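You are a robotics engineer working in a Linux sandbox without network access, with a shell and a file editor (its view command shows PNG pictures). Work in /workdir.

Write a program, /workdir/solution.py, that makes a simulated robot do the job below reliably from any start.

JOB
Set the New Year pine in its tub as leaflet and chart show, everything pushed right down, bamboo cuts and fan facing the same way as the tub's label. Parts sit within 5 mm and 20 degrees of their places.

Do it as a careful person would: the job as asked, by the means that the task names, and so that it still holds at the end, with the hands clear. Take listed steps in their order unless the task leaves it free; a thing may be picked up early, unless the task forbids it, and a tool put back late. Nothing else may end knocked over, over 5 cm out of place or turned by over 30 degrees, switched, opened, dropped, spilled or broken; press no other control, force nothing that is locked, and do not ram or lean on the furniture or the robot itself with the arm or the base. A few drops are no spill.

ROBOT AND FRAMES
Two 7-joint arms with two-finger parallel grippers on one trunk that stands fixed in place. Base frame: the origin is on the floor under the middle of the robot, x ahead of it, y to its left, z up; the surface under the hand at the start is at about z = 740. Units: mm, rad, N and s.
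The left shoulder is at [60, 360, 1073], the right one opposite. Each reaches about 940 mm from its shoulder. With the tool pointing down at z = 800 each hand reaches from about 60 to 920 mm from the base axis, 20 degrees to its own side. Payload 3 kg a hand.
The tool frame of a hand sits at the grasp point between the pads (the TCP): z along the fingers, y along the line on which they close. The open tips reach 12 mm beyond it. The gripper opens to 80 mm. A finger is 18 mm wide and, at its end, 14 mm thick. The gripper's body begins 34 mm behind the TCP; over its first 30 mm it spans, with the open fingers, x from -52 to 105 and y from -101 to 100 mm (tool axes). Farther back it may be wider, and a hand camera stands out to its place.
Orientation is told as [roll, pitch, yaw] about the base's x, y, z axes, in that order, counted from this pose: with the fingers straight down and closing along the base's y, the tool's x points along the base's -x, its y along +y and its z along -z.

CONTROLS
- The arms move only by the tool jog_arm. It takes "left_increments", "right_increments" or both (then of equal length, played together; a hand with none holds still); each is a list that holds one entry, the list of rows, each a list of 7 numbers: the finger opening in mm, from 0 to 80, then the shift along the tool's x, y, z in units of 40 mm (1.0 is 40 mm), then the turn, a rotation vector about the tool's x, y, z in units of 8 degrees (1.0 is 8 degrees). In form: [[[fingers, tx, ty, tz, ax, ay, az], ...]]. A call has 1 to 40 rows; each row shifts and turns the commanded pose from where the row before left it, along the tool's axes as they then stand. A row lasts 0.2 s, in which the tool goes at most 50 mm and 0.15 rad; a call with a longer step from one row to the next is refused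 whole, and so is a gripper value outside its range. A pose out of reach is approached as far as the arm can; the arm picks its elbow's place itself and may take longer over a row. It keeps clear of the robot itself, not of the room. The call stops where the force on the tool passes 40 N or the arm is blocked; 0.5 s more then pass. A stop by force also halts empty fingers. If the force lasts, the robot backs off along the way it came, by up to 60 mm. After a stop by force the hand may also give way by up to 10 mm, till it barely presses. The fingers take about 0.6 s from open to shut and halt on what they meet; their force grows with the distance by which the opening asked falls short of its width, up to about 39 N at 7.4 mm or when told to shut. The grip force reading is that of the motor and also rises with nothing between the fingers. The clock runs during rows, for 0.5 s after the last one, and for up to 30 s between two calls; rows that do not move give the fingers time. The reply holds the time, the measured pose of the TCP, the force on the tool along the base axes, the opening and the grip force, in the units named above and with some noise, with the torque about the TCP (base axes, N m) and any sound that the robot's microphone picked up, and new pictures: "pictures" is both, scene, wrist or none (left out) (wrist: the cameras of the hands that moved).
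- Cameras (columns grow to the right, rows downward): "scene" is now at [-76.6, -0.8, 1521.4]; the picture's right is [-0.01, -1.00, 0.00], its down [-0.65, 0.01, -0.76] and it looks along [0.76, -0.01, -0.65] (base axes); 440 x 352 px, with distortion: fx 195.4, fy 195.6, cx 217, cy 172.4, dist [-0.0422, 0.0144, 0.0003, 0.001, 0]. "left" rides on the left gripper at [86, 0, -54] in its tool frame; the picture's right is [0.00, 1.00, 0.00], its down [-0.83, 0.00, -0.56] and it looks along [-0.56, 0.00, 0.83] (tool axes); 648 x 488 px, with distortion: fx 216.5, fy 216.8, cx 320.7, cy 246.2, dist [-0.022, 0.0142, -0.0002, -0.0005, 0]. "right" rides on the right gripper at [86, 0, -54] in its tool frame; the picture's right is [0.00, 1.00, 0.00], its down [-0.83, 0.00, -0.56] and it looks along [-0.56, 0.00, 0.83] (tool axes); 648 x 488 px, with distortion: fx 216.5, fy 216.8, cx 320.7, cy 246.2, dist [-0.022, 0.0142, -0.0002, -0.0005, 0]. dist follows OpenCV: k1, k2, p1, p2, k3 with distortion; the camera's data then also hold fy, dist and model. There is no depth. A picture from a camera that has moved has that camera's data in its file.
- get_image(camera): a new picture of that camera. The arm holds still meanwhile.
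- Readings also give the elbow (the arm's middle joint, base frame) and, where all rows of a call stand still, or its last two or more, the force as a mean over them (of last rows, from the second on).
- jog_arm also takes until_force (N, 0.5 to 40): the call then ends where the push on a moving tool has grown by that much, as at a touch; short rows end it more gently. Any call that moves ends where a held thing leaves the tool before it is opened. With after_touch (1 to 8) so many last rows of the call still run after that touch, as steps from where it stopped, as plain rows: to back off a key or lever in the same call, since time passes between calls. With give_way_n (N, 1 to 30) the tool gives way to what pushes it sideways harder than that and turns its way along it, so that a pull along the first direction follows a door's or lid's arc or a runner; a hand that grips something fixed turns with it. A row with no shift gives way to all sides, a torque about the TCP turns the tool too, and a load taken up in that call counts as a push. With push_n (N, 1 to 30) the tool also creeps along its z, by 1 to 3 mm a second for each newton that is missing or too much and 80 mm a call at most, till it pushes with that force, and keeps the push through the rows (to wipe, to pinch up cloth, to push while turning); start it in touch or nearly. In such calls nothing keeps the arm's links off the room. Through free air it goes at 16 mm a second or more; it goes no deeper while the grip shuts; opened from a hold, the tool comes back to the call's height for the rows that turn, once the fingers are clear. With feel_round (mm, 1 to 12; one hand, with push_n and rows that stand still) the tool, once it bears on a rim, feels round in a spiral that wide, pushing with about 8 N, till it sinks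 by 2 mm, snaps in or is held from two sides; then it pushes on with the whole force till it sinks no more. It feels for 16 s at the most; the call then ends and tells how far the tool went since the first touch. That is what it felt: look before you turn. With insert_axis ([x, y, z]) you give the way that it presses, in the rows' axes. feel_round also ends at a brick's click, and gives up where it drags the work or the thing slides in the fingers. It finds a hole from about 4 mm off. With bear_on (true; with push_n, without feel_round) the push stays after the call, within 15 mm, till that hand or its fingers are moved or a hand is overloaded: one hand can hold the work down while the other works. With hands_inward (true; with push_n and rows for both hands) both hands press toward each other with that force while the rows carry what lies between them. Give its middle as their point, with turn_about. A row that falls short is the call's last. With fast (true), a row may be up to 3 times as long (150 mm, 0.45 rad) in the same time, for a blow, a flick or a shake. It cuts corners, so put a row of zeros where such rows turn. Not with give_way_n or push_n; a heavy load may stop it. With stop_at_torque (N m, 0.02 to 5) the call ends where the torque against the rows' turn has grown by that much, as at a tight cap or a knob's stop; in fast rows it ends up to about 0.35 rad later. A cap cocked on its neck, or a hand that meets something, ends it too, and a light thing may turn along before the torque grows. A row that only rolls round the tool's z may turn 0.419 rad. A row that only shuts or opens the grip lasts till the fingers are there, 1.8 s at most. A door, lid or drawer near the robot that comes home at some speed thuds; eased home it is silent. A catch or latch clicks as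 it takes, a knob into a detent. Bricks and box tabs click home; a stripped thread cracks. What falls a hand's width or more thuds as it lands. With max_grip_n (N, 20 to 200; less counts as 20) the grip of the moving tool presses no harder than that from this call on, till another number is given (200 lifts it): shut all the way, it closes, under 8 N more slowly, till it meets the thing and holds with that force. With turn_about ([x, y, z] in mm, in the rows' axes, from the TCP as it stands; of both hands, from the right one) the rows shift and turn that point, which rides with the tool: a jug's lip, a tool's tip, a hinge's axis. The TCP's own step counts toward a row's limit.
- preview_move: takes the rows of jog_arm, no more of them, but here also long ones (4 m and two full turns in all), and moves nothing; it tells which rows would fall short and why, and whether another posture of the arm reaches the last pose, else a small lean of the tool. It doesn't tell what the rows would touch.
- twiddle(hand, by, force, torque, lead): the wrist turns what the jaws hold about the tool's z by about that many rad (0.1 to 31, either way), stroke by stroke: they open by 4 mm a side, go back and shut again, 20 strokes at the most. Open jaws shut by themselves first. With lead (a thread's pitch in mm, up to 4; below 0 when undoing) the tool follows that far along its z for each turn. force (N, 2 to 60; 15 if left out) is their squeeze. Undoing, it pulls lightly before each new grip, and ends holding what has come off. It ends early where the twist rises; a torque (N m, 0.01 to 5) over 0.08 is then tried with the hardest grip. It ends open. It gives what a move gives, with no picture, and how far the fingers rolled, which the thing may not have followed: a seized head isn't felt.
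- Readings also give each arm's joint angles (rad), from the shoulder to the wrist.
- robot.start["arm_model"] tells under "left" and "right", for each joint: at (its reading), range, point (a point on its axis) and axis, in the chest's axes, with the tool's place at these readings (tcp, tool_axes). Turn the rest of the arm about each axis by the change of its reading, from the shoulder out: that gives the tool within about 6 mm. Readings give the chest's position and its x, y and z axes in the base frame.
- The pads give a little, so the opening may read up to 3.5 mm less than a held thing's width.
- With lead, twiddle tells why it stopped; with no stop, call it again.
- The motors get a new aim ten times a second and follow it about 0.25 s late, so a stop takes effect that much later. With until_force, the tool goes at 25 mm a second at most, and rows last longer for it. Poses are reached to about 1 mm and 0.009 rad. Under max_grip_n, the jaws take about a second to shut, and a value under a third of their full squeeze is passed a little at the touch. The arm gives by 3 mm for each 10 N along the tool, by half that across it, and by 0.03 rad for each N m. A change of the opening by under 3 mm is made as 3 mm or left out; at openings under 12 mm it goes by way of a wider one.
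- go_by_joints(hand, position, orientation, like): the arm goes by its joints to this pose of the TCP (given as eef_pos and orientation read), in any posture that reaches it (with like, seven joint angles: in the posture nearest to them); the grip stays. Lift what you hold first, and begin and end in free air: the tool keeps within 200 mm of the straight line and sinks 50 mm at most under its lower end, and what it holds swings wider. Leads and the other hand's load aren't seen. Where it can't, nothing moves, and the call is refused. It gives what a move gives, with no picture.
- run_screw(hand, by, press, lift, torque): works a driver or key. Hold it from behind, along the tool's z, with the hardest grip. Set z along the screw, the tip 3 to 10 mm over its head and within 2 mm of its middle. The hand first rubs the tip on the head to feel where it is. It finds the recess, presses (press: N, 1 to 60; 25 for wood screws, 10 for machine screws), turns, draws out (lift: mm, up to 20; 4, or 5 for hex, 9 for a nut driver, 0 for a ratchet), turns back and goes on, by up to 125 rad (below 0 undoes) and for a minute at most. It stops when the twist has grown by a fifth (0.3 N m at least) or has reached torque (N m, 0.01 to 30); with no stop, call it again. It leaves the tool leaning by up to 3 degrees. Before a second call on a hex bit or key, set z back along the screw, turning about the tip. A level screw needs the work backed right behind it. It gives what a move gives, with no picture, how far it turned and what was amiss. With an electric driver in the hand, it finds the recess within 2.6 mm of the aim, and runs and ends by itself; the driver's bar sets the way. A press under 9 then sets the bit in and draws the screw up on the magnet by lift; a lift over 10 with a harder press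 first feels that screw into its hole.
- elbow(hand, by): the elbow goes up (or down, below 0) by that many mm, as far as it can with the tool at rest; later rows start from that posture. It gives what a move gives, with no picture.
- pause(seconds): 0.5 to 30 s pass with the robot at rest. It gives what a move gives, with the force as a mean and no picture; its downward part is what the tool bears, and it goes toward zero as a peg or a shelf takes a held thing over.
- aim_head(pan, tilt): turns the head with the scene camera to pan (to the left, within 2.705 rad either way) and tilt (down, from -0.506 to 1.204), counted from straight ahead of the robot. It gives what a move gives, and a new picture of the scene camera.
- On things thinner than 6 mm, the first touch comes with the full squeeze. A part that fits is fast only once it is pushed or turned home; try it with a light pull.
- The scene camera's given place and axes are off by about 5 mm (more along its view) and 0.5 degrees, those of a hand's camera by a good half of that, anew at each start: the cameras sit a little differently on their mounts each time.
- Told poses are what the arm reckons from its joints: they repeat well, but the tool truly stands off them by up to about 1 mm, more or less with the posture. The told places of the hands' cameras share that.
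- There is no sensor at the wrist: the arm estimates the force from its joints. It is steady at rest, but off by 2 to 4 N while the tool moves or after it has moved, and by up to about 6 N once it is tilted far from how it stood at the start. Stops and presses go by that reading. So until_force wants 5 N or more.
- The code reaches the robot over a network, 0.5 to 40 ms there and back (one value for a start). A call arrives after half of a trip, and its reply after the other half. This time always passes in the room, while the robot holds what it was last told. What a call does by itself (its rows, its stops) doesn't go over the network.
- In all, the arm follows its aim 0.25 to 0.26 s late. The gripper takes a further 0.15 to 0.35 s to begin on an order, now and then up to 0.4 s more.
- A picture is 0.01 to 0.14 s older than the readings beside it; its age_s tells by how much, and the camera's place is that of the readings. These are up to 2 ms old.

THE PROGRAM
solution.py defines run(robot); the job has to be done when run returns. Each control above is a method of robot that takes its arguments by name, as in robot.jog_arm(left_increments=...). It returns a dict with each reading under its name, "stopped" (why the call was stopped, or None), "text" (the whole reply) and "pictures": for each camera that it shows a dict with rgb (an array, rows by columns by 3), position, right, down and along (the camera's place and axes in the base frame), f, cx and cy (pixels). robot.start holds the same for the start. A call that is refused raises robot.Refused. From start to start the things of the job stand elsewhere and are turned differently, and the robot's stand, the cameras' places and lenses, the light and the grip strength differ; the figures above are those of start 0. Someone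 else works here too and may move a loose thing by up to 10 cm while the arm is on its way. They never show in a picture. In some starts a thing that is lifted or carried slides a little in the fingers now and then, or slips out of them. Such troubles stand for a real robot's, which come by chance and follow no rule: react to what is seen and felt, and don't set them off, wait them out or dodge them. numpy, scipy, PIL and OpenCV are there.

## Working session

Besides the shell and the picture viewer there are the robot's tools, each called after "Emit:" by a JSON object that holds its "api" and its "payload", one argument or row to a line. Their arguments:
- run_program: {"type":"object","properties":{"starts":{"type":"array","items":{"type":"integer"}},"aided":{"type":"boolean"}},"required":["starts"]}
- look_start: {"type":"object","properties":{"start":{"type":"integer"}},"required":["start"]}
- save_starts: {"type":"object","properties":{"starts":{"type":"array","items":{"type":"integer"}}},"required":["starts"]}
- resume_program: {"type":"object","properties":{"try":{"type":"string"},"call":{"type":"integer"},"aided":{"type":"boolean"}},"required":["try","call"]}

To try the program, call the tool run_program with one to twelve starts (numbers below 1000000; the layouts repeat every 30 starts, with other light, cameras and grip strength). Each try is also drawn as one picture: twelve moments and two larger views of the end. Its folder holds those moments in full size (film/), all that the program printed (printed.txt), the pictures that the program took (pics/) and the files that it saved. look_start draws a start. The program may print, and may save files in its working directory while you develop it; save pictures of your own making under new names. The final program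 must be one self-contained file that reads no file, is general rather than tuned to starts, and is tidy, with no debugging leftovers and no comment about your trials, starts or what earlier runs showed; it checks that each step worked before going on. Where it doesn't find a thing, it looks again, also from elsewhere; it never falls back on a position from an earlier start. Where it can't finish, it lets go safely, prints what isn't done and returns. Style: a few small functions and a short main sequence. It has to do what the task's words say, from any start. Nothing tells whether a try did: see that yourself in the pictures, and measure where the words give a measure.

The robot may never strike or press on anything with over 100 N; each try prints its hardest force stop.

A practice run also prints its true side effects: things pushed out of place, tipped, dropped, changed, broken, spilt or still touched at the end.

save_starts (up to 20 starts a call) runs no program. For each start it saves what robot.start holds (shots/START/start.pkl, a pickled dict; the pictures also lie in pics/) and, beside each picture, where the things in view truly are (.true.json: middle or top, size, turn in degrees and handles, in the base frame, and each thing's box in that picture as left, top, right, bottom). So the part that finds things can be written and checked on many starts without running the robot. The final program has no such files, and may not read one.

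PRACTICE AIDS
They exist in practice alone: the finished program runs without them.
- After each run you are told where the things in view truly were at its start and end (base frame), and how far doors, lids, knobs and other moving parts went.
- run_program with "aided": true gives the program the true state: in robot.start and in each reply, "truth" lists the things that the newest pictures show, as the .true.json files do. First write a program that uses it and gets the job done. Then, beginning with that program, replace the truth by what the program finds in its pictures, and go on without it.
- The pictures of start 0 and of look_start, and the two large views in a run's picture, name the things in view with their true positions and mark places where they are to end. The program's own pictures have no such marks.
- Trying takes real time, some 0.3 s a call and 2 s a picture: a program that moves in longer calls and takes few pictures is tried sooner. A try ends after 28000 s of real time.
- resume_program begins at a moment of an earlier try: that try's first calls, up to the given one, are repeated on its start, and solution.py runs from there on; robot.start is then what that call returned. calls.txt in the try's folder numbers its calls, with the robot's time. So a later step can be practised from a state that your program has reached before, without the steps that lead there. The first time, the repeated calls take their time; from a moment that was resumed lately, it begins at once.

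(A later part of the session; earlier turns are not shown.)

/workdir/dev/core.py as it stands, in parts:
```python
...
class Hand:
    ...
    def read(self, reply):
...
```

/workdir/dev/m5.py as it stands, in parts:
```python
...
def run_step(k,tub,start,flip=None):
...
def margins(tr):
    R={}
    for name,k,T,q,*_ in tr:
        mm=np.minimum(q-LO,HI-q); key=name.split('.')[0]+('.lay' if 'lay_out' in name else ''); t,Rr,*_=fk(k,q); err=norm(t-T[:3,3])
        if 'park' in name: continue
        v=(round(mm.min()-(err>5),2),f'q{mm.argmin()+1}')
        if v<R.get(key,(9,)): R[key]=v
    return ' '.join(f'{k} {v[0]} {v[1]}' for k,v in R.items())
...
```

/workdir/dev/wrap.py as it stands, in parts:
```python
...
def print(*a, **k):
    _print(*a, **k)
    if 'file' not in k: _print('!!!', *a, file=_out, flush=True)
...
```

```bash
cd /workdir && cat dev/wrap.py dev/build.sh dev/mock.py dev/m5.py dev/x9.py
```

```text
# ======================= dev wrapper
import pickle, time, traceback
np.set_printoptions(suppress=True, precision=2, linewidth=220)
_LOG, _EV, _S = [], [], dict(n=0, pics=0, step=None, truth={})
_out = open('dev.txt', 'w')
def _p(*a): print(*a, file=_out, flush=True)
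class _Proxy:
    def __init__(s, robot): s._r, s.start, s.Refused = robot, robot.start, robot.Refused; s._note('start', {}, robot.start)
    def _note(s, name, kw, r):
        T = r.get('truth') or []
        for t in T: _S['truth'][t['name']] = t
        _S['pines'] = [t for t in T if t['name'] == 'pine sprig'] or _S.get('pines')
        _LOG.append(dict(n=_S['n'], call=name, step=_S['step'], truth=T, **{k: v for k, v in r.items() if k.startswith(('left_', 'right_', 'clock', 'stopped'))}))
        side = 'left' if 'left_increments' in kw else 'right'
        if r.get('stopped') and 'as much as was asked' not in r['stopped']: _p('   ', _S['n'], 'STOP', r['stopped'][:90], r.get(side + '_wrist_force'))
        for l in r.get('text', '').split('\n'):
            if 'sound' in l.lower() or 'heard' in l.lower() or 'thud' in l.lower(): _p('   ', _S['n'], 'SOUND', l)
    def __getattr__(s, name):
        def call(**kw):
            _S['n'] += 1
            try: r = getattr(s._r, name)(**kw)
            except s.Refused as e: _p('   ', _S['n'], 'REFUSED', name, e); raise
            _S['pics'] += len(r.get('pictures') or {})
            if name != 'preview_move': s._note(name, kw, r)
            else:
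                _S.pop('way', None)
                if 'every row' not in r['text']: _p('   ', _S['n'], 'PREVIEW', r['text'][:200])
            return r
        return call
_init = View.__init__
def _vinit(self, picture, pose): _init(self, picture, pose); self.n = _S['pics']
View.__init__ = _vinit
def _pack(a):
    if isinstance(a, View): return dict(view=a.n, pose=a.pose, focal=a.focal, centre=a.centre, dist=a.dist)
    if isinstance(a, (Part, Step)): return dict(kind=type(a).__name__, name=a.name if isinstance(a, Part) else _S['step'])
    if isinstance(a, dict): return dict(kind='dict', items={k: _pack(v) for k, v in a.items()})
    if isinstance(a, (list, tuple)): return [_pack(b) for b in a]
    if isinstance(a, np.ndarray) and a.size > 1000: return None
    return a
def _true(part, near):
    if not _S['truth']: return None
    L = _S['pines'] if part is PINE else [_S['truth'].get(part.name)]
    return min(L, key=lambda t: norm(t['centre'] - near)) if L and L[0] else None
def _yaw(p): return np.degrees(np.arctan2(p[1, 0], p[0, 0]))
def _cmp(part, pose):
    c = placed(pose, (0, 0, part.length / 2)); t = _true(part, c)
    s = f'foot {pose[:3,3]} lean {np.degrees(pose[:2,2])} yaw {_yaw(pose):.1f}'
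    return s + (f" | mid-true {c-t['centre']} tilt {t['tilt']} yaw {t['yaw']+90}" if t else '')
def _tub(p):
    t = _S['truth'].get('straw tub')
    return np.r_[p[:3, 3], _yaw(p)] - (np.r_[t['centre'][:2], 840, t['yaw'] + 90] if t else 0)
def _spy(name, show, owner=None):
    f = getattr(owner, name) if owner else globals()[name]
    def g(*a, **k):
        t0 = time.process_time(); r = f(*a, **k)
        if not owner and name != 'resemblance': _EV.append(dict(f=name, n=_S['n'], step=_S['step'], args=_pack(a), kw=k, result=_pack(r), truth=dict(_S['truth']), pines=_S.get('pines')))
        s = show(r, *a)
        if s is not None: _p('   ', _S['n'], name, s, f'({time.process_time()-t0:.1f}s)' if time.process_time() - t0 > 1.5 and not owner else '')
        return r
    setattr(owner, name, g) if owner else globals().__setitem__(name, g)
_spy('spot_tub', lambda r, *a: _tub(r))
_spy('fit_tub', lambda r, *a: f'{_tub(r[0])} {r[2]} ' + (f'{r[1][:3,3]}' if len(a[0]) > 1 else f'{len(a[2])} holes'))
_spy('spot_part', lambda r, *a: r[1]); _spy('pull_out', lambda r, *a: f'slide {r}', Hand)
_spy('resemblance', lambda r, *a: f'{r.max():.2f}' if len(r) > 2000 else _S.update(res=r.max())); _spy('presence', lambda r, *a: f'{r:.2f}', Job)
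_spy('fit_shaft', lambda r, *a: f'{_cmp(a[1], r[0])} {r[1]}')
_spy('fit_leaf', lambda r, *a: f'{_yaw(r):.1f}'); _spy('fit_cut', lambda r, *a: np.array(r).round())
_spy('spot_fallen', lambda r, *a: _cmp(a[1], r) + f' score {_S["res"]:.2f}'); _spy('fit_ends', lambda r, *a: _cmp(a[1], r[0]) + f' roll {r[1]}')
_spy('posts', lambda r, *a: r.round().tolist(), Job); _spy('hold', lambda r, h, *a: f'at {h.pose[:3,3]} gap {h.gap} on part {inv(h.held)[:3,3]}', Hand)
_spy('lay_down', lambda r, h, *a: f'{h.pose[:3,3]}', Hand)
def _held(r, job, step, *a):
    hand = job.hands[step.side]; nominal = upright((0, 0, step.part.length - step.below), step.pick) @ tool_at((-step.back, 0, 0), 0, step.dip)
    d = upright((0, 0, 0), -step.pick) @ nominal @ hand.held
    return f'foot off {d[:3,3]} lean {np.degrees(d[:2,2])} gap {hand.gap}'
_spy('pick', _held, Job); _spy('measure', _held, Job); _spy('refind_tub', lambda r, *a: 'REFIND', Job)
_steps, _jog = Hand.steps, Hand.jog
def _hsteps(self, way, pace):
    _S['way'] = way; return _steps(self, way, pace)
Hand.steps = _hsteps
def _hjog(self, steps, **k):
    way = _S.pop('way', None)
    r = _jog(self, steps, **k)
    if way and not r['stopped'] and 'until_force' not in k and norm((self.pose - way[-1])[:3, 3]) > 3: _p('   ', _S['n'], 'SHORT', self.side, (self.pose - way[-1])[:3, 3], way[-1][:3, 3], r[self.side + '_joint angles'])
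    if _S.get('ins'):
        d = inv(_S['ins'][0]) @ self.pose @ self.held
        _p('   ', _S['n'], 'touch' if r['stopped'] else 'free', d[:3, 3], np.degrees(d[:2, 2]), _LOG[-1][self.side + '_wrist_force'])
    return r
Hand.jog = _hjog
_insert = Hand.insert
def _jinsert(self, *a):
    _S['ins'] = a
    try: return _insert(self, *a)
    finally: _S['ins'] = None
Hand.insert = _jinsert
_carry = Job.carry_out
def _jcarry(self, step):
    _S['step'] = STEPS.index(step); _p('=====', _S['step'], step.part.name, step.side, _LOG[-1].get('clock'))
    r = _carry(self, step); t = _S['truth'].get('straw tub')
    if t:
        seat = placed(upright((*t['centre'][:2], 790), t['yaw'] + 90), (*HOLES[step.hole][:2], step.part.length / 2)); q = _true(step.part, seat)
        _p('    END', q['centre'] - seat, 'tilt', q['tilt'], 'yaw', q['yaw'] - t['yaw'], q['foot_top_z'], 'tub', t['centre'][:2], t['yaw'] + 90)
    return r
Job.carry_out = _jcarry
_print = print
def print(*a, **k):
    _print(*a, **k)
    if 'file' not in k: _print('!!!', *a, file=_out, flush=True)
_run = run
def run(robot):
    try: _run(_Proxy(robot))
    except Exception: print(traceback.format_exc()[-900:])
    finally: pickle.dump((_LOG, _EV), open('log.pkl', 'wb'))
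cd /workdir && cat dev/core.py dev/wrap.py $1 > solution.py && python -m py_compile solution.py
"""kinematic mock: runs core.Job steps with perfect vision"""
import sys; sys.path.insert(0,'/workdir'); sys.path.insert(0,'/workdir/dev')
import core, kin
from core import *
from kin import LO,HI,allik,PTS
np.set_printoptions(suppress=True,precision=2,linewidth=220)
def fk(side,q):
    s=-1 if side=='left' else 1; R=np.eye(3); t=np.array([60,-360*s,1073.]); P=np.empty((7,3)); X=np.empty((7,3)); C,S=np.cos(q),np.sin(q)
    for k in range(7):
        P[k]=R@PTS[k]+t; c,n=C[k],S[k]
        if k%2: X[k]=R[:,1]; R=R@np.array([[c,0,n],[0,1,0],[-n,0,c]])
        else: X[k]=s*R[:,2]; n*=s; R=R@np.array([[c,-n,0],[n,c,0],[0,0,1]])
        t=P[k]-R@PTS[k]
    return R@[-88,0,907]+t,R,P,X
def ikstep(side,q,T):
    t,R,P,X=fk(side,q); D=T[:3,:3]@R.T; e=np.r_[(T[:3,3]-t)/1000,(D[2,1]-D[1,2])/2,(D[0,2]-D[2,0])/2,(D[1,0]-D[0,1])/2]
    d=(t-P)/1000; J=np.vstack([X[:,1]*d[:,2]-X[:,2]*d[:,1],X[:,2]*d[:,0]-X[:,0]*d[:,2],X[:,0]*d[:,1]-X[:,1]*d[:,0],X.T])
    dq=J.T@np.linalg.solve(J@J.T+1e-6*np.eye(6),e); return q+dq*min(1,0.3/max(abs(dq).max(),1e-9))
FEET={0:(770,360),1:(770,280),2:(770,200),3:(770,-200),4:(770,-360),6:(630,220),7:(630,-320),8:(630,-220),9:(770,-280)}
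class Mock:
    class Refused(Exception): pass
    def __init__(s):
        s.T={k:tool_at((470,330*g,1170),-15*g,55) for k,g in (('left',1),('right',-1))}; s.q={}; s.trace=[]; s.job=None; s.gap=dict(left=80,right=80)
        for k in s.T: s.q[k]=s.nearest(k,core.ELBOW_UP)
        s.start=s.reply()
    def nearest(s,k,like,cache={}):
        key=(k,tuple(like),tuple(s.T[k].round(2).ravel()))
        if key not in cache:
            Q=allik(k,s.T[k][:3,3],s.T[k][:3,:3],n=300,margin=0.02); cache[key]=Q[norm(Q-like,axis=1).argmin()]
        return cache[key]
    def reply(s,stopped=None):
        r=dict(stopped=stopped,pictures={})
        for k,T in s.T.items():
            r.update({k+'_orientation':Rotation.from_matrix((T@FINGERS_DOWN)[:3,:3]).as_euler('xyz'),k+'_eef_pos':T[:3,3].copy(),k+'_finger_gap':s.gap[k],k+'_grasp_force':20,k+'_joint angles':s.q[k]})
            C=T@frame((86.3,0,-54.1),(0,-33.8,0))@frame(turn=(0,0,90)); r['pictures'][k]=dict(right=C[:3,0],down=C[:3,1],along=C[:3,2],position=C[:3,3],rgb=np.zeros((2,2,3)),f=1,cx=0,cy=0)
        return r
    def jog_arm(s,until_force=None,pictures=None,**kw):
        (k,rows),=kw.items(); k=k.split('_')[0]; hand=s.job.hands[k]; fr=sys._getframe(1); names=[]
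        while fr.f_code.co_name not in('run_step','<module>'): names.append(fr.f_code.co_name); fr=fr.f_back
        name='.'.join(n for n in names[::-1] if n not in('plant','deliver','jog','move','<listcomp>'))
        for r in rows[0]:
            s.gap[k]=r[0] or s.width; sh,tu=np.array(r[1:4])*40,np.array(r[4:])*8; T0=s.T[k]; n=int(max(norm(sh)/14,norm(tu)/2.6))+1
            if norm(sh)+norm(tu)<1e-6: continue
            for j in range(1,n+1):
                T=T0@frame(sh*j/n,tu*j/n); s.q[k]=ikstep(k,s.q[k],T); s.trace.append((name,k,T,s.q[k],s.gap[k],hand.held))
            s.T[k]=T
            if until_force and hand.held is not None and ((T@hand.held)[2,3]<s.bottom if 'insert' in name else T[2,3]<755): return s.reply('touch')
        return s.reply()
    def get_image(s,camera): return s.reply()
    def go_by_joints(s,hand,position,orientation,like):
        if s.job.hands[hand].held is not None: raise s.Refused()
        s.T[hand]=frame(position,Rotation.from_euler('xyz',orientation).as_rotvec(degrees=True))@FINGERS_DOWN; s.q[hand]=s.nearest(hand,like); return s.reply()
def run_step(k,tub,step=None,feet=FEET):
    step=step or core.STEPS[k]; m=Mock(); job=m.job=Job(m); job.tub=upright((*tub[:2],840),tub[2]); m.width=step.part.width; m.bottom=790
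    for st in core.STEPS[:k]: job.planted[st.hole]=st.part; job.planted.pop(st.source,None)
    core.spot_part=lambda *a: (1,np.array([*feet[k],748.])); core.fit_shaft=lambda v,p,pose,*a:(pose,np.ones(2)); core.fit_leaf=lambda v,pose:pose; core.fit_cut=lambda *a:(1,0,0); core.grain=lambda v,p,pose,h:np.array([1,h[0]/1e3]); core.Job.presence=lambda *a:1
    core.fit_tub=lambda v,t,*a:(t,np.eye(4),np.ones(1)); core.resemblance=lambda v,p,*a,**k:np.ones(1)*(p is step.part)
    job.plant(step,0); return m.trace
def margin(trace):
    "worst margin, leaving out the way back to park"
    best=(9,)
    for name,k,T,q,*_ in trace:
        if name.endswith('park') and 'aim' not in name: continue
        m=np.minimum(q-LO,HI-q)
        if m.min()<best[0]: best=(round(m.min(),2),f'q{m.argmin()+1}',name,k[0])
    return best
TUBS=[(x,y,w) for x in (692,770) for y in (-48,45) for w in (-35,0,35)]
if __name__=='__main__':
    exec(sys.argv[2] if len(sys.argv)>2 else '')
    for k in eval(sys.argv[1]):
        R=sorted((margin(run_step(k,t)),t) for t in TUBS)
        print(k,[r[0][0] for r in R[::2]] and np.array([r[0][0] for r in R]),R[0],R[3],flush=True)
"""kinematic check of fetch + deliver"""
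from mock import *
import mock
def run_step(k,tub,start,flip=None):
    step=core.STEPS[k]; m=Mock(); job=m.job=Job(m); job.tub=upright((*tub[:2],840),tub[2]); m.width=step.part.width; m.bottom=790; part=step.part; hand=job.hands[step.side]
    for st in core.STEPS[:k]: job.planted[st.hole]=st.part; job.planted.pop(st.source,None)
    state=[lying((*start[:2],740+part.width/2),np.array([np.cos(np.radians(start[2])),np.sin(np.radians(start[2])),0]))]
    core.spot_fallen=lambda *a: state[0]; core.fit_ends=lambda v,p,pose:(pose,-step.pick); core.fit_shaft=lambda v,p,pose,span,*a:(pose if span[1]==p.shaft else hand.pose@hand.held,np.ones(2))
    core.fit_tub=lambda v,t,*a:(t,np.eye(4),np.ones(1)); Job.presence=lambda *a:1; Job.posts=lambda s:np.array([[*tub[:2],840,90]])
    def lay(s,pose,f=Hand.__dict__.get('_lay',Hand.lay_down)):
        f(s,pose); state[0]=pose@frame((0,0,0),(0,14,0) if 0 else (0,-14*('ros' in part.name),0))
    if '_lay' not in Hand.__dict__: Hand._lay=Hand.lay_down
    Hand.lay_down=lay
    def hold(s,pose,width): m.width=width; s.grip(0); s.held=inv(s.pose)@pose
    Hand.hold=hold
    s2=job.fetch(step); job.deliver(s2); hand.let_go(part.width); return m.trace
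def margins(tr):
    R={}
    for name,k,T,q,*_ in tr:
        mm=np.minimum(q-LO,HI-q); key=name.split('.')[0]+('.lay' if 'lay_out' in name else ''); t,Rr,*_=fk(k,q); err=norm(t-T[:3,3])
        if 'park' in name: continue
        v=(round(mm.min()-(err>5),2),f'q{mm.argmin()+1}')
        if v<R.get(key,(9,)): R[key]=v
    return ' '.join(f'{k} {v[0]} {v[1]}' for k,v in R.items())
if __name__=='__main__':
    exec(sys.argv[2] if len(sys.argv)>2 else '')
    for k in eval(sys.argv[1]):
        g=1 if STEPS[k].side=='left' else -1
        for tub,start in (((692,-48,35),(570,145*g,0)),((770,45,-35),(560,-60*g,90*g)),((692,45,-35),(690,380*g,-90*g))):
            print(k,tub,start,margins(run_step(k,tub,start)),flush=True)

# ---- practice only: let go of some parts on the way, then photograph them from above
_rng = np.random.default_rng()
_DROPS = {int(_rng.integers(3)), 3 + int(_rng.integers(3)), 7, 8, 9}
_jog9 = Hand.jog
def _dropjog(self, steps, **k):
    if self.held is not None and _S.get('left_rows') is not None and (self.pose @ self.held)[2, 3] > 765:
        if _S['left_rows'] < len(steps) or 'until_force' in k:
            n = min(_S['left_rows'], len(steps) - 1); _S['left_rows'] = None; _S.pop('way', None)
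            rows = [[0 if j < n else 80, *map(float, s)] for j, s in enumerate(steps[:n + 4])][-40:]
            self.opening, self.held = 80, None
            self.read(self.robot.jog_arm(**{self.side + '_increments': [rows]}))
            _p('    DROP at', self.pose[:3, 3]); raise Setback('practice drop')
        _S['left_rows'] -= len(steps)
    return _jog9(self, steps, **k)
Hand.jog = _dropjog
def overhead(views, part): return None
_spy('overhead', lambda r, *a: [(t['centre'], t['tilt'], t['yaw']) for t in (_S['pines'] if a[1] is PINE else [_S['truth'][a[1].name]])])
def _carry9(self, step):
    k = _S['step'] = STEPS.index(step); hand = self.hands[step.side]; _p('=====', k)
    if k == 5 and 'rosette' not in self.planted: return
    _S['left_rows'] = int(_rng.integers(2, 50)) if k in _DROPS else None
    try: self.plant(step, 0)
    except Setback as e:
        _p('   ', e); _S['left_rows'] = None; self.planted.pop(step.source, None); self.recover(step)
        views = [hand.look(hand.camera_at((x, y * hand.sign, 1185), 0, 90)) for x, y in ((600, 440), (520, 330), (620, 220), (520, 110), (580, 0), (490, -110))]
        hand.park(); overhead(views, step.part)
Job.carry_out = _carry9
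```

```bash
cd /workdir && sed -n 305,552p dev/core.py
```

```text
    """The pose of the part where it lies on the table or leans on something."""
    (_, _, _, thin), (colour, low, high, wide) = part.bands[:2]
    bands = [('cane' if part in BAMBOOS else 'lit green', 8, part.shaft - 8, thin),
             ('lit green' if part is PINE else colour, low, high, wide)]
    table, turns, random = tub[2, 3] - TUB_HEIGHT, np.radians(np.arange(0, 360, 5)), np.random.default_rng(0)
    plan = grid(np.arange(500, 950, 6.0), np.arange(-640, 640, 6.0), table + wide)
    tint = sum(sample(view.likeness(bands[1][0]), view.project(plan)) for view in views)
    tint = (tint - gaussian_filter(tint, 4)) * (norm(plan[..., :2] - tub[:2, 3], axis=-1) > TUB_RADIUS + 15)
    ends = np.array([(crown - (low + high) / 2 * np.array([np.cos(turn), np.sin(turn), 0]), crown)
                     for crown in plan.reshape(-1, 3)[np.argsort(-tint, None)[:250]] for turn in turns])
    for spread in (8, 6, 4, 3, 2, 1, 0):
        score = resemblance(views, part._replace(bands=bands), ends[:, 0], unit(ends[:, 1] - ends[:, 0]))
        ends = np.repeat(ends[np.argsort(-score)[:40]], 50, 0) + random.normal(0, spread, (2000, 2, 3))
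        ends[..., 2] = np.maximum(ends[..., 2], table + np.array([thin, wide]))
    if score.max() < 0.27:
        raise Missing('it was not found')
    return lying(ends[0, 0], unit(ends[0, 1] - ends[0, 0]))


def silhouette(view, part, pose, low, high):
    """Pairs of points that point clockwise along the outline of the part's shaft between two heights, in its frame."""
    turns = np.linspace(0, 2 * np.pi, 48, endpoint=False)
    section = part.radius * np.c_[np.cos(turns), np.sin(turns)] if part.radius else np.array([(2.5, 6), (2.5, -6), (-2.5, -6), (-2.5, 6)])
    rings = [(low, 1), (high, 1)] if low else [(0, part.tip[1:]), (part.tip[0], 1), (high, 1)]
    shape = np.array([(*point, z) for z, scale in rings for point in section * scale])
    seen = placed(inv(view.pose) @ pose, shape)
    corners = shape[cv2.convexHull(np.float32(seen[:, :2] / seen[:, 2:]), returnPoints=False)[:, 0]]
    sides = np.roll(corners, -1, 0) - corners
    ends = np.r_[0, np.cumsum(norm(sides, axis=1) * ((corners[:, 2] < 10) | (sides[:, 2] != 0)))]
    runs = np.arange(0.5, ends[-1], 1.5)
    k = np.searchsorted(ends, runs) - 1
    return corners[k] + ((runs - ends[k]) + [[0], [0.1]])[..., None] * unit(sides[k])


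def fit_shaft(views, part, pose, span, pivot, spread):
    """The part's pose, shifted and leant about the pivot's height till its shaft fits the views, and the shares that fit."""
    pairs = [silhouette(view, part, pose, *span) for view in views]

    def corrected(x):
        return pose @ frame(x[:3] + pivot * UP, (*x[3:], 0)) @ frame(-pivot * UP)

    x, shares = fit_outlines(lambda x: [view.project(placed(corrected(x), pair)) for view, pair in zip(views, pairs)],
                             [view.rgb @ np.float32(part.mix) for view in views], spread, (14, 7, 4, 2.5, 2.5))
    return corrected(x), shares


def fit_leaf(views, pose):
    """The fan's pose, turned the way it faces: the print on its leaf looks alike from all sides only in its true plane."""
    leaf = [(-2, y, z) for y in range(-20, 21) for z in range(108, 129) if np.hypot(y, 1.3 * (z - 119)) < 20]
    poses = [pose @ upright((0, 0, 0), yaw) for yaw in np.arange(-45, 45, 0.5)]
    points = np.array([placed(turned, leaf) for turned in poses])
    tones = np.array([sample(gaussian_filter(view.rgb[..., 1], 0.7), view.project(points)) for view in views])
    return poses[(unit(tones - tones.mean(-1, keepdims=True)).sum(0) ** 2).sum(-1).argmax()]


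def fit_cut(views, part, pose, turn, leeway):
    """How well the bamboo's green ends at a level foot and a slanting cut, with the best turn and shift along its axis."""
    angles, yaws = np.radians(np.arange(0, 360, 3)), np.arange(-turn, turn)
    outward = -np.c_[np.cos(angles), np.sin(angles), 0 * angles][:, None] @ pose[:3, :3].T
    skin = placed(pose, np.arange(-leeway - 10, part.length + leeway + 10)[:, None] * UP) + 15 * outward
    green = sum(sample(np.clip(view.tones[..., 0] / 0.25, -1, 1), view.project(skin))
                * ((unit(view.pose[:3, 3] - skin) * outward).sum(-1) > 0.3) for view in views)
    ends = correlate1d(green, np.sign(np.arange(7, -8, -1)))[:, 10:]
    rims = np.rint(part.length - 30 - 24 * np.cos(angles - np.radians(yaws)[:, None])).astype(int)
    scores = np.array([(ends[range(len(angles)), rims + shift] - ends[:, shift]).sum(1) for shift in range(2 * leeway)])
    shift, k = np.unravel_index(scores.argmax(), scores.shape)
    return scores.max(), yaws[k], shift - leeway


def fit_ends(views, part, pose):
    """A lying bamboo's pose the right way round, and the turn about its axis by which it does not lie face up."""
    poses = [pose, lying(placed(pose, (part.length - 30) * UP), -pose[:3, 2])]
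    (_, yaw, shift), pose = max(((fit_cut(views, part, pose, 180, 70), pose) for pose in poses), key=lambda fit: fit[0])
    return pose @ frame(shift * UP), yaw


def grain(view, part, pose, heights):
    """How the tones change along the part at these heights, as a unit vector."""
    spots = np.stack(np.meshgrid(-part.width / 4, np.linspace(-0.3, 0.3, 11) * part.width, heights), -1)[:, 0]
    tones = np.array([sample(view.tones[..., k], view.project(placed(pose, spots))).mean(0) for k in range(3)])
    return unit((tones[:, 6:] - tones[:, :-6]).ravel())


# ---------------------------------------------------------------- the hands

class Hand:
    """One arm with its gripper and camera."""

    def __init__(self, robot, side):
        self.robot, self.side, self.sign = robot, side, 1 if side == 'left' else -1
        self.shoulder, self.opening, self.bias = np.array([60, 360 * self.sign, 1073]), 80, np.zeros(3)
        self.held = None  # the pose of the part in the tool's frame
        self.read(robot.start)
        picture, camera = robot.start['pictures'][side], np.eye(4)
        camera[:3, :3] = Rotation.from_matrix(np.transpose([picture[k] for k in ('right', 'down', 'along')])).as_matrix()
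        camera[:3, 3] = picture['position']
        self.mount = inv(self.pose) @ camera

    def read(self, reply):
        turn = Rotation.from_euler('xyz', reply[self.side + '_orientation']).as_rotvec(degrees=True)
        self.pose = frame(reply[self.side + '_eef_pos'] + self.bias, turn) @ FINGERS_DOWN
        self.gap = reply[self.side + '_finger_gap']
        empty = self.gap < 5 or reply[self.side + '_grasp_force'] < 3 or 'left the tool' in (reply.get('stopped') or '')
        if self.held is not None and empty:
            self.held = None
            raise Setback('it slipped out of the fingers')
        return reply

    def steps(self, way, pace):
        """Shifts and turns, in the units of a row, that go straight from pose to pose at `pace` mm a row."""
        steps = []
        for start, end in zip((self.pose, *way), way):
            change = inv(start) @ end
            shift, turn = change[:3, 3], Rotation.from_matrix(change[:3, :3]).as_rotvec(degrees=True)
            count = int(max(norm(shift), 5.5 * norm(turn)) / pace) + 1
            steps += [(*shift @ frame(turn=turn * k / count)[:3, :3] / count / 40, *turn / count / 8) for k in range(count)]
        return steps

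    def jog(self, steps, **options):
        rows = [[float(number) for number in (self.opening, *step)] for step in steps]
        for k in range(0, len(rows), 40):
            reply = self.read(self.robot.jog_arm(**{self.side + '_increments': [rows[k:k + 40]]}, **options))
            if reply['stopped']:
                break
        if reply['stopped'] and 'until_force' not in options:
            raise Setback(f'the {self.side} arm was stopped ({reply["stopped"]})')
        return reply

    def move(self, *way, pace=40):
        self.jog(self.steps(way, pace))

    def reach(self, pose, pace):
        """Come to rest at the pose."""
        for _ in range(2):
            self.jog(self.steps([pose], pace) + [np.zeros(6)] * 4)
            if norm((self.pose - pose)[:3, 3]) < 4:
                return
        raise OutOfReach(f'the {self.side} arm fell short')

    def feel(self, *way, pace, force):
        """Go along the way till the push grows by that force, and tell whether it did."""
        return bool(self.jog(self.steps(way, pace), until_force=force)['stopped'])

    def view(self):
        return View(self.robot.get_image(camera=self.side)['pictures'][self.side], self.pose @ self.mount)

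    def look(self, *way):
        """A view from the end of the way, once the arm has come to rest."""
        self.jog(self.steps(way, 40) + [np.zeros(6)] * 5)
        return self.view()

    def grip(self, opening):
        self.opening, self.held = min(opening, 80), None
        self.jog([np.zeros(6)])

    def twist(self, tool):
        """How far the wrist is from the middle of its range at this pose with the fingers down."""
        return wrapped(bearing(tool[:3, 1]) - bearing(tool[:3, 3] - self.shoulder) - 90 + 45 * self.sign)

    def swing(self, pose):
        """Go to a pose with the fingers down, turning the way round that the wrist has room for."""
        middle = tool_at((self.pose + pose)[:3, 3] / 2, 0, 90)
        self.move(middle @ upright((0, 0, 0), self.twist(middle) - (self.twist(self.pose) + self.twist(pose)) / 2), pose)

    def room(self, tool, width, posts):
        """The arm's room at this pose with the fingers down, among posts given as x, y, top and radius."""
        arm = (tool[:3, 3] - self.shoulder) * [1, 1, 0]
        fingers = [(0, side * (width / 2 + 16), -12, 14) for side in (-1, 1)]
        wrist = [(*tool[:3, 3] - back * unit(arm) + up * UP, 72) for back, up in ((88, 150), (190, 200))]
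        discs = np.array([(*placed(tool, (x, y, -z)), radius) for x, y, z, radius in HAND_PLAN + fingers] + wrist)[:, None]
        gaps = np.maximum(norm((discs - posts)[..., :2], axis=-1) - (discs + posts)[..., 3], (discs - posts)[..., 2])
        return min(gaps.min(), 790 - norm(arm)) if abs(self.twist(tool)) < 145 else 0

    def camera_at(self, position, yaw, dip):
        return tool_at(position, yaw, dip) @ frame(-self.mount[:3, 3])

    def carrying(self, *way):
        """The tool's poses that put the held part at these."""
        return [pose @ inv(self.held) for pose in way]

    def park(self, posture=ELBOW_UP):
        """Wait high and to the side, and undo any twist that the arm has gathered."""
        pose = tool_at((470, 330 * self.sign, 1170), -15 * self.sign, 55)
        self.move(frame((*pose[:2, 3] - self.pose[:2, 3], 0)) @ raised(self.pose, 1120))
        position, angles = pose[:3, 3].tolist(), Rotation.from_matrix((pose @ FINGERS_DOWN)[:3, :3]).as_euler('xyz').tolist()
        for _ in range(2):
            with suppress(self.robot.Refused):
                return self.read(self.robot.go_by_joints(hand=self.side, position=position, orientation=angles, like=posture))
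            self.move(pose)

    def survey(self, y, height, attempt):
        """Three views of the table about that y; each attempt takes them from other places."""
        x, y, z = 450 - 20 * (attempt % 3), y + 12 * (attempt % 2), height + 30 * (attempt % 3)
        return [self.look(self.camera_at((x, y + shift, z), -shift / 8, 60)) for shift in self.sign * np.array([100, 0, -100])]

    def overlook(self, ys, height):
        """Views from above those ys on the hand's own side, by turns from nearer and farther."""
        return [self.look(self.camera_at((490 + 100 * (k % 2), y * self.sign, height), 0, 90)) for k, y in enumerate(ys)]

    def hold(self, pose, width):
        """Close the fingers on the part at this pose."""
        self.grip(0)
        if abs(self.gap - width) > 7:
            raise Setback('the fingers did not close on it')
        self.held = inv(self.pose) @ pose

    def pull_out(self, part, pose, depth):
        """Grip the part that stands at this pose and draw it out of its hole. Tells how far it slid in the fingers."""
        level = (inv(pose) @ self.pose)[2, 3]
        heights = np.arange(max(level - 110, 40), min(level + 25, part.length - 3))
        before = grain(self.view(), part, pose, heights)
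        self.hold(pose, part.width)
        self.move(*self.carrying(pose @ frame((0, 0, depth + 8))), pace=15)
        view = self.view()
        slide = max(range(-5, 40), key=lambda slide: before @ grain(view, part, self.pose @ self.held, heights - slide))
        self.held = self.held @ frame(-slide * UP)
        return slide

    def take_across(self, part, pose, posts, table, tilt):
        """Grip the lying part from above, as near its middle as there is room, with the hand tilted about its axis."""
        level = lying(pose[:3, 3], unit(pose[:3, 2] * [1, 1, 0])) @ tool_at((0, 0, 0), tilt, 0)
        grasps = []
        for height in range(15, part.length - (55 if part in BAMBOOS else 15), 5):
            width = part.width if height > part.length - 85 else 2 * part.bands[0][3]
            for yaw in (0, 180):
                tool = frame(placed(pose, height * UP) - pose[:3, 3]) @ level @ upright((0, 0, 0), yaw)
                tool = raised(tool, table + 15 + abs(tilt) / 2)
                grasps.append((self.room(tool, width, posts), height, width, tool))
        while grasps := [grasp for grasp in grasps if grasp[0] > 3]:
            _, height, width, tool = max(grasps, key=lambda grasp: min(grasp[0], 20) - abs(grasp[1] - 0.6 * part.length) / 15)
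            self.opening = width + 16
            self.swing(raised(tool, self.pose[2, 3]))
            self.reach(tool @ frame((0, 0, -150)), pace=25)
            if not self.feel(tool, pace=5, force=8):
                return self.hold(pose, width)
            self.move(raised(tool, 1120), pace=25)
            grasps = [grasp for grasp in grasps if abs(grasp[1] - height) > 20]
        raise Setback('there is no room to grip it where it lies')

    def lay_down(self, pose):
        """Lay the held part at that pose, over the top of everything if the way is long."""
        tool, = self.carrying(pose)
        height = 1120 if norm((tool - self.pose)[:3, 3]) > 80 else tool[2, 3] + 25
        self.move(frame(25 * UP) @ self.pose, pace=10)
        self.move(raised(self.pose, height))
        self.swing(raised(tool, height))
        self.reach(frame(25 * UP) @ tool, pace=30)
        self.feel(frame(-15 * UP) @ tool, pace=3, force=6)
```

```bash
cd /workdir && python - <<'E'
import re
s=open('dev/m5.py').read()
s=s.replace("(570,145*g,0)","(570,200*g,0)").replace("            print(k,tub,start,margins(run_step(k,tub,start)),flush=True)","            try: print(k,tub,start,margins(run_step(k,tub,start)),flush=True)\n            except Setback as e: print(k,tub,start,e)")
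open('dev/m5.py','w').write(s)
E
cd dev && for k in 0 1 2 3 5 7 8 9; do python m5.py "[$k]" > /tmp/m5_$k.txt 2>&1 & done; wait; cat /tmp/m5_?.txt; nproc
```

```text
0 (692, -48, 35) (570, 200, 0) fetch.lay 0.32 q4 fetch 0.57 q4 measure 0.25 q4 aim 0.67 q7 insert 0.61 q3 let_go 0.62 q3
0 (770, 45, -35) (560, -60, 90) fetch.lay 0.32 q4 fetch 0.57 q4 measure 0.25 q4 aim 0.65 q4 insert 1.06 q2 let_go 1.09 q2
0 (692, 45, -35) (690, 380, -90) fetch.lay 0.32 q4 fetch 0.57 q4 measure 0.25 q4 aim 0.67 q4 insert 0.89 q6 let_go 0.89 q6
1 (692, -48, 35) (570, 200, 0) fetch.lay 0.32 q4 fetch 0.57 q4 measure 0.25 q4 aim 0.6 q4 insert 0.61 q3 let_go 0.62 q3
1 (770, 45, -35) (560, -60, 90) fetch.lay 0.32 q4 fetch 0.57 q4 measure 0.25 q4 aim 0.56 q4 insert 0.73 q6 let_go 0.73 q6
1 (692, 45, -35) (690, 380, -90) fetch.lay 0.32 q4 fetch 0.57 q4 measure -0.43 q4 aim 0.56 q4 insert 0.5 q6 let_go 0.5 q6
2 (692, -48, 35) (570, 200, 0) fetch.lay 0.32 q4 fetch 0.57 q4 measure 0.25 q4 aim 0.66 q4 insert 0.57 q3 let_go 0.58 q3
2 (770, 45, -35) (560, -60, 90) fetch.lay 0.32 q4 fetch 0.57 q4 measure 0.25 q4 aim 0.57 q4 insert 1.04 q2 let_go 1.06 q2
2 (692, 45, -35) (690, 380, -90) fetch.lay 0.32 q4 fetch 0.57 q4 measure 0.25 q4 aim 0.59 q4 insert 1.05 q6 let_go 0.97 q4
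3 (692, -48, 35) (570, -200, 0) fetch.lay 0.32 q4 fetch 0.57 q4 measure -0.44 q4 aim 0.42 q2 insert 0.32 q2 let_go 0.33 q2
3 (770, 45, -35) (560, 60, -90) fetch.lay 0.32 q4 fetch 0.57 q4 measure 0.25 q4 aim 0.66 q4 insert 0.76 q6 let_go 0.73 q6
3 (692, 45, -35) (690, -380, 90) fetch.lay 0.32 q4 fetch 0.57 q4 measure 0.25 q4 aim 0.65 q4 insert 0.19 q3 let_go 0.21 q3
5 (692, -48, 35) (570, 200, 0) fetch.lay 0.32 q4 fetch 0.57 q4 measure 0.25 q4 aim -0.34 q6 insert 0.08 q3 let_go 0.1 q3
5 (770, 45, -35) (560, -60, 90) fetch.lay 0.32 q4 fetch 0.57 q4 measure 0.25 q4 aim 0.57 q4 insert 0.77 q2 let_go 0.78 q2
5 (692, 45, -35) (690, 380, -90) fetch.lay 0.32 q4 fetch 0.57 q4 measure 0.25 q4 aim 0.59 q4 insert 1.1 q2 let_go 1.11 q2
7 (692, -48, 35) (570, -200, 0) fetch.lay 0.32 q4 fetch 0.57 q4 measure 0.25 q4 aim 0.44 q4 insert 0.58 q6 let_go 0.58 q6
7 (770, 45, -35) (560, 60, -90) fetch.lay 0.32 q4 fetch 0.57 q4 measure 0.18 q7 aim 0.23 q7 insert 0.36 q7 let_go 0.4 q7
7 (692, 45, -35) (690, -380, 90) fetch.lay 0.32 q4 fetch 0.57 q4 measure 0.25 q4 aim 0.5 q4 insert 0.5 q3 let_go 0.51 q3
8 (692, -48, 35) (570, -200, 0) fetch.lay 0.32 q4 fetch 0.57 q4 measure 0.25 q4 aim 0.49 q4 insert 0.95 q6 let_go 0.84 q4
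8 (770, 45, -35) (560, 60, -90) fetch.lay 0.32 q4 fetch 0.57 q4 measure 0.25 q4 aim 0.43 q7 insert 0.41 q7 let_go 0.41 q7
8 (692, 45, -35) (690, -380, 90) fetch.lay 0.32 q4 fetch 0.57 q4 measure -0.4 q4 aim 0.58 q4 insert 0.64 q3 let_go 0.66 q3
9 (692, -48, 35) (570, -200, 0) fetch.lay 0.32 q4 fetch 0.57 q4 measure 0.25 q4 aim 0.57 q4 insert 0.53 q6 let_go 0.53 q6
9 (770, 45, -35) (560, 60, -90) fetch.lay 0.32 q4 fetch 0.57 q4 measure 0.25 q4 aim -0.82 q4 insert -0.59 q4 let_go -0.37 q4
9 (692, 45, -35) (690, -380, 90) fetch.lay 0.32 q4 fetch 0.57 q4 measure -0.43 q4 aim 0.55 q3 insert 0.53 q3 let_go 0.53 q3
2
```

```bash
cd /workdir && cp dev/core.py dev/core_v6.py && sh dev/build.sh && echo built
```

```text
built
```

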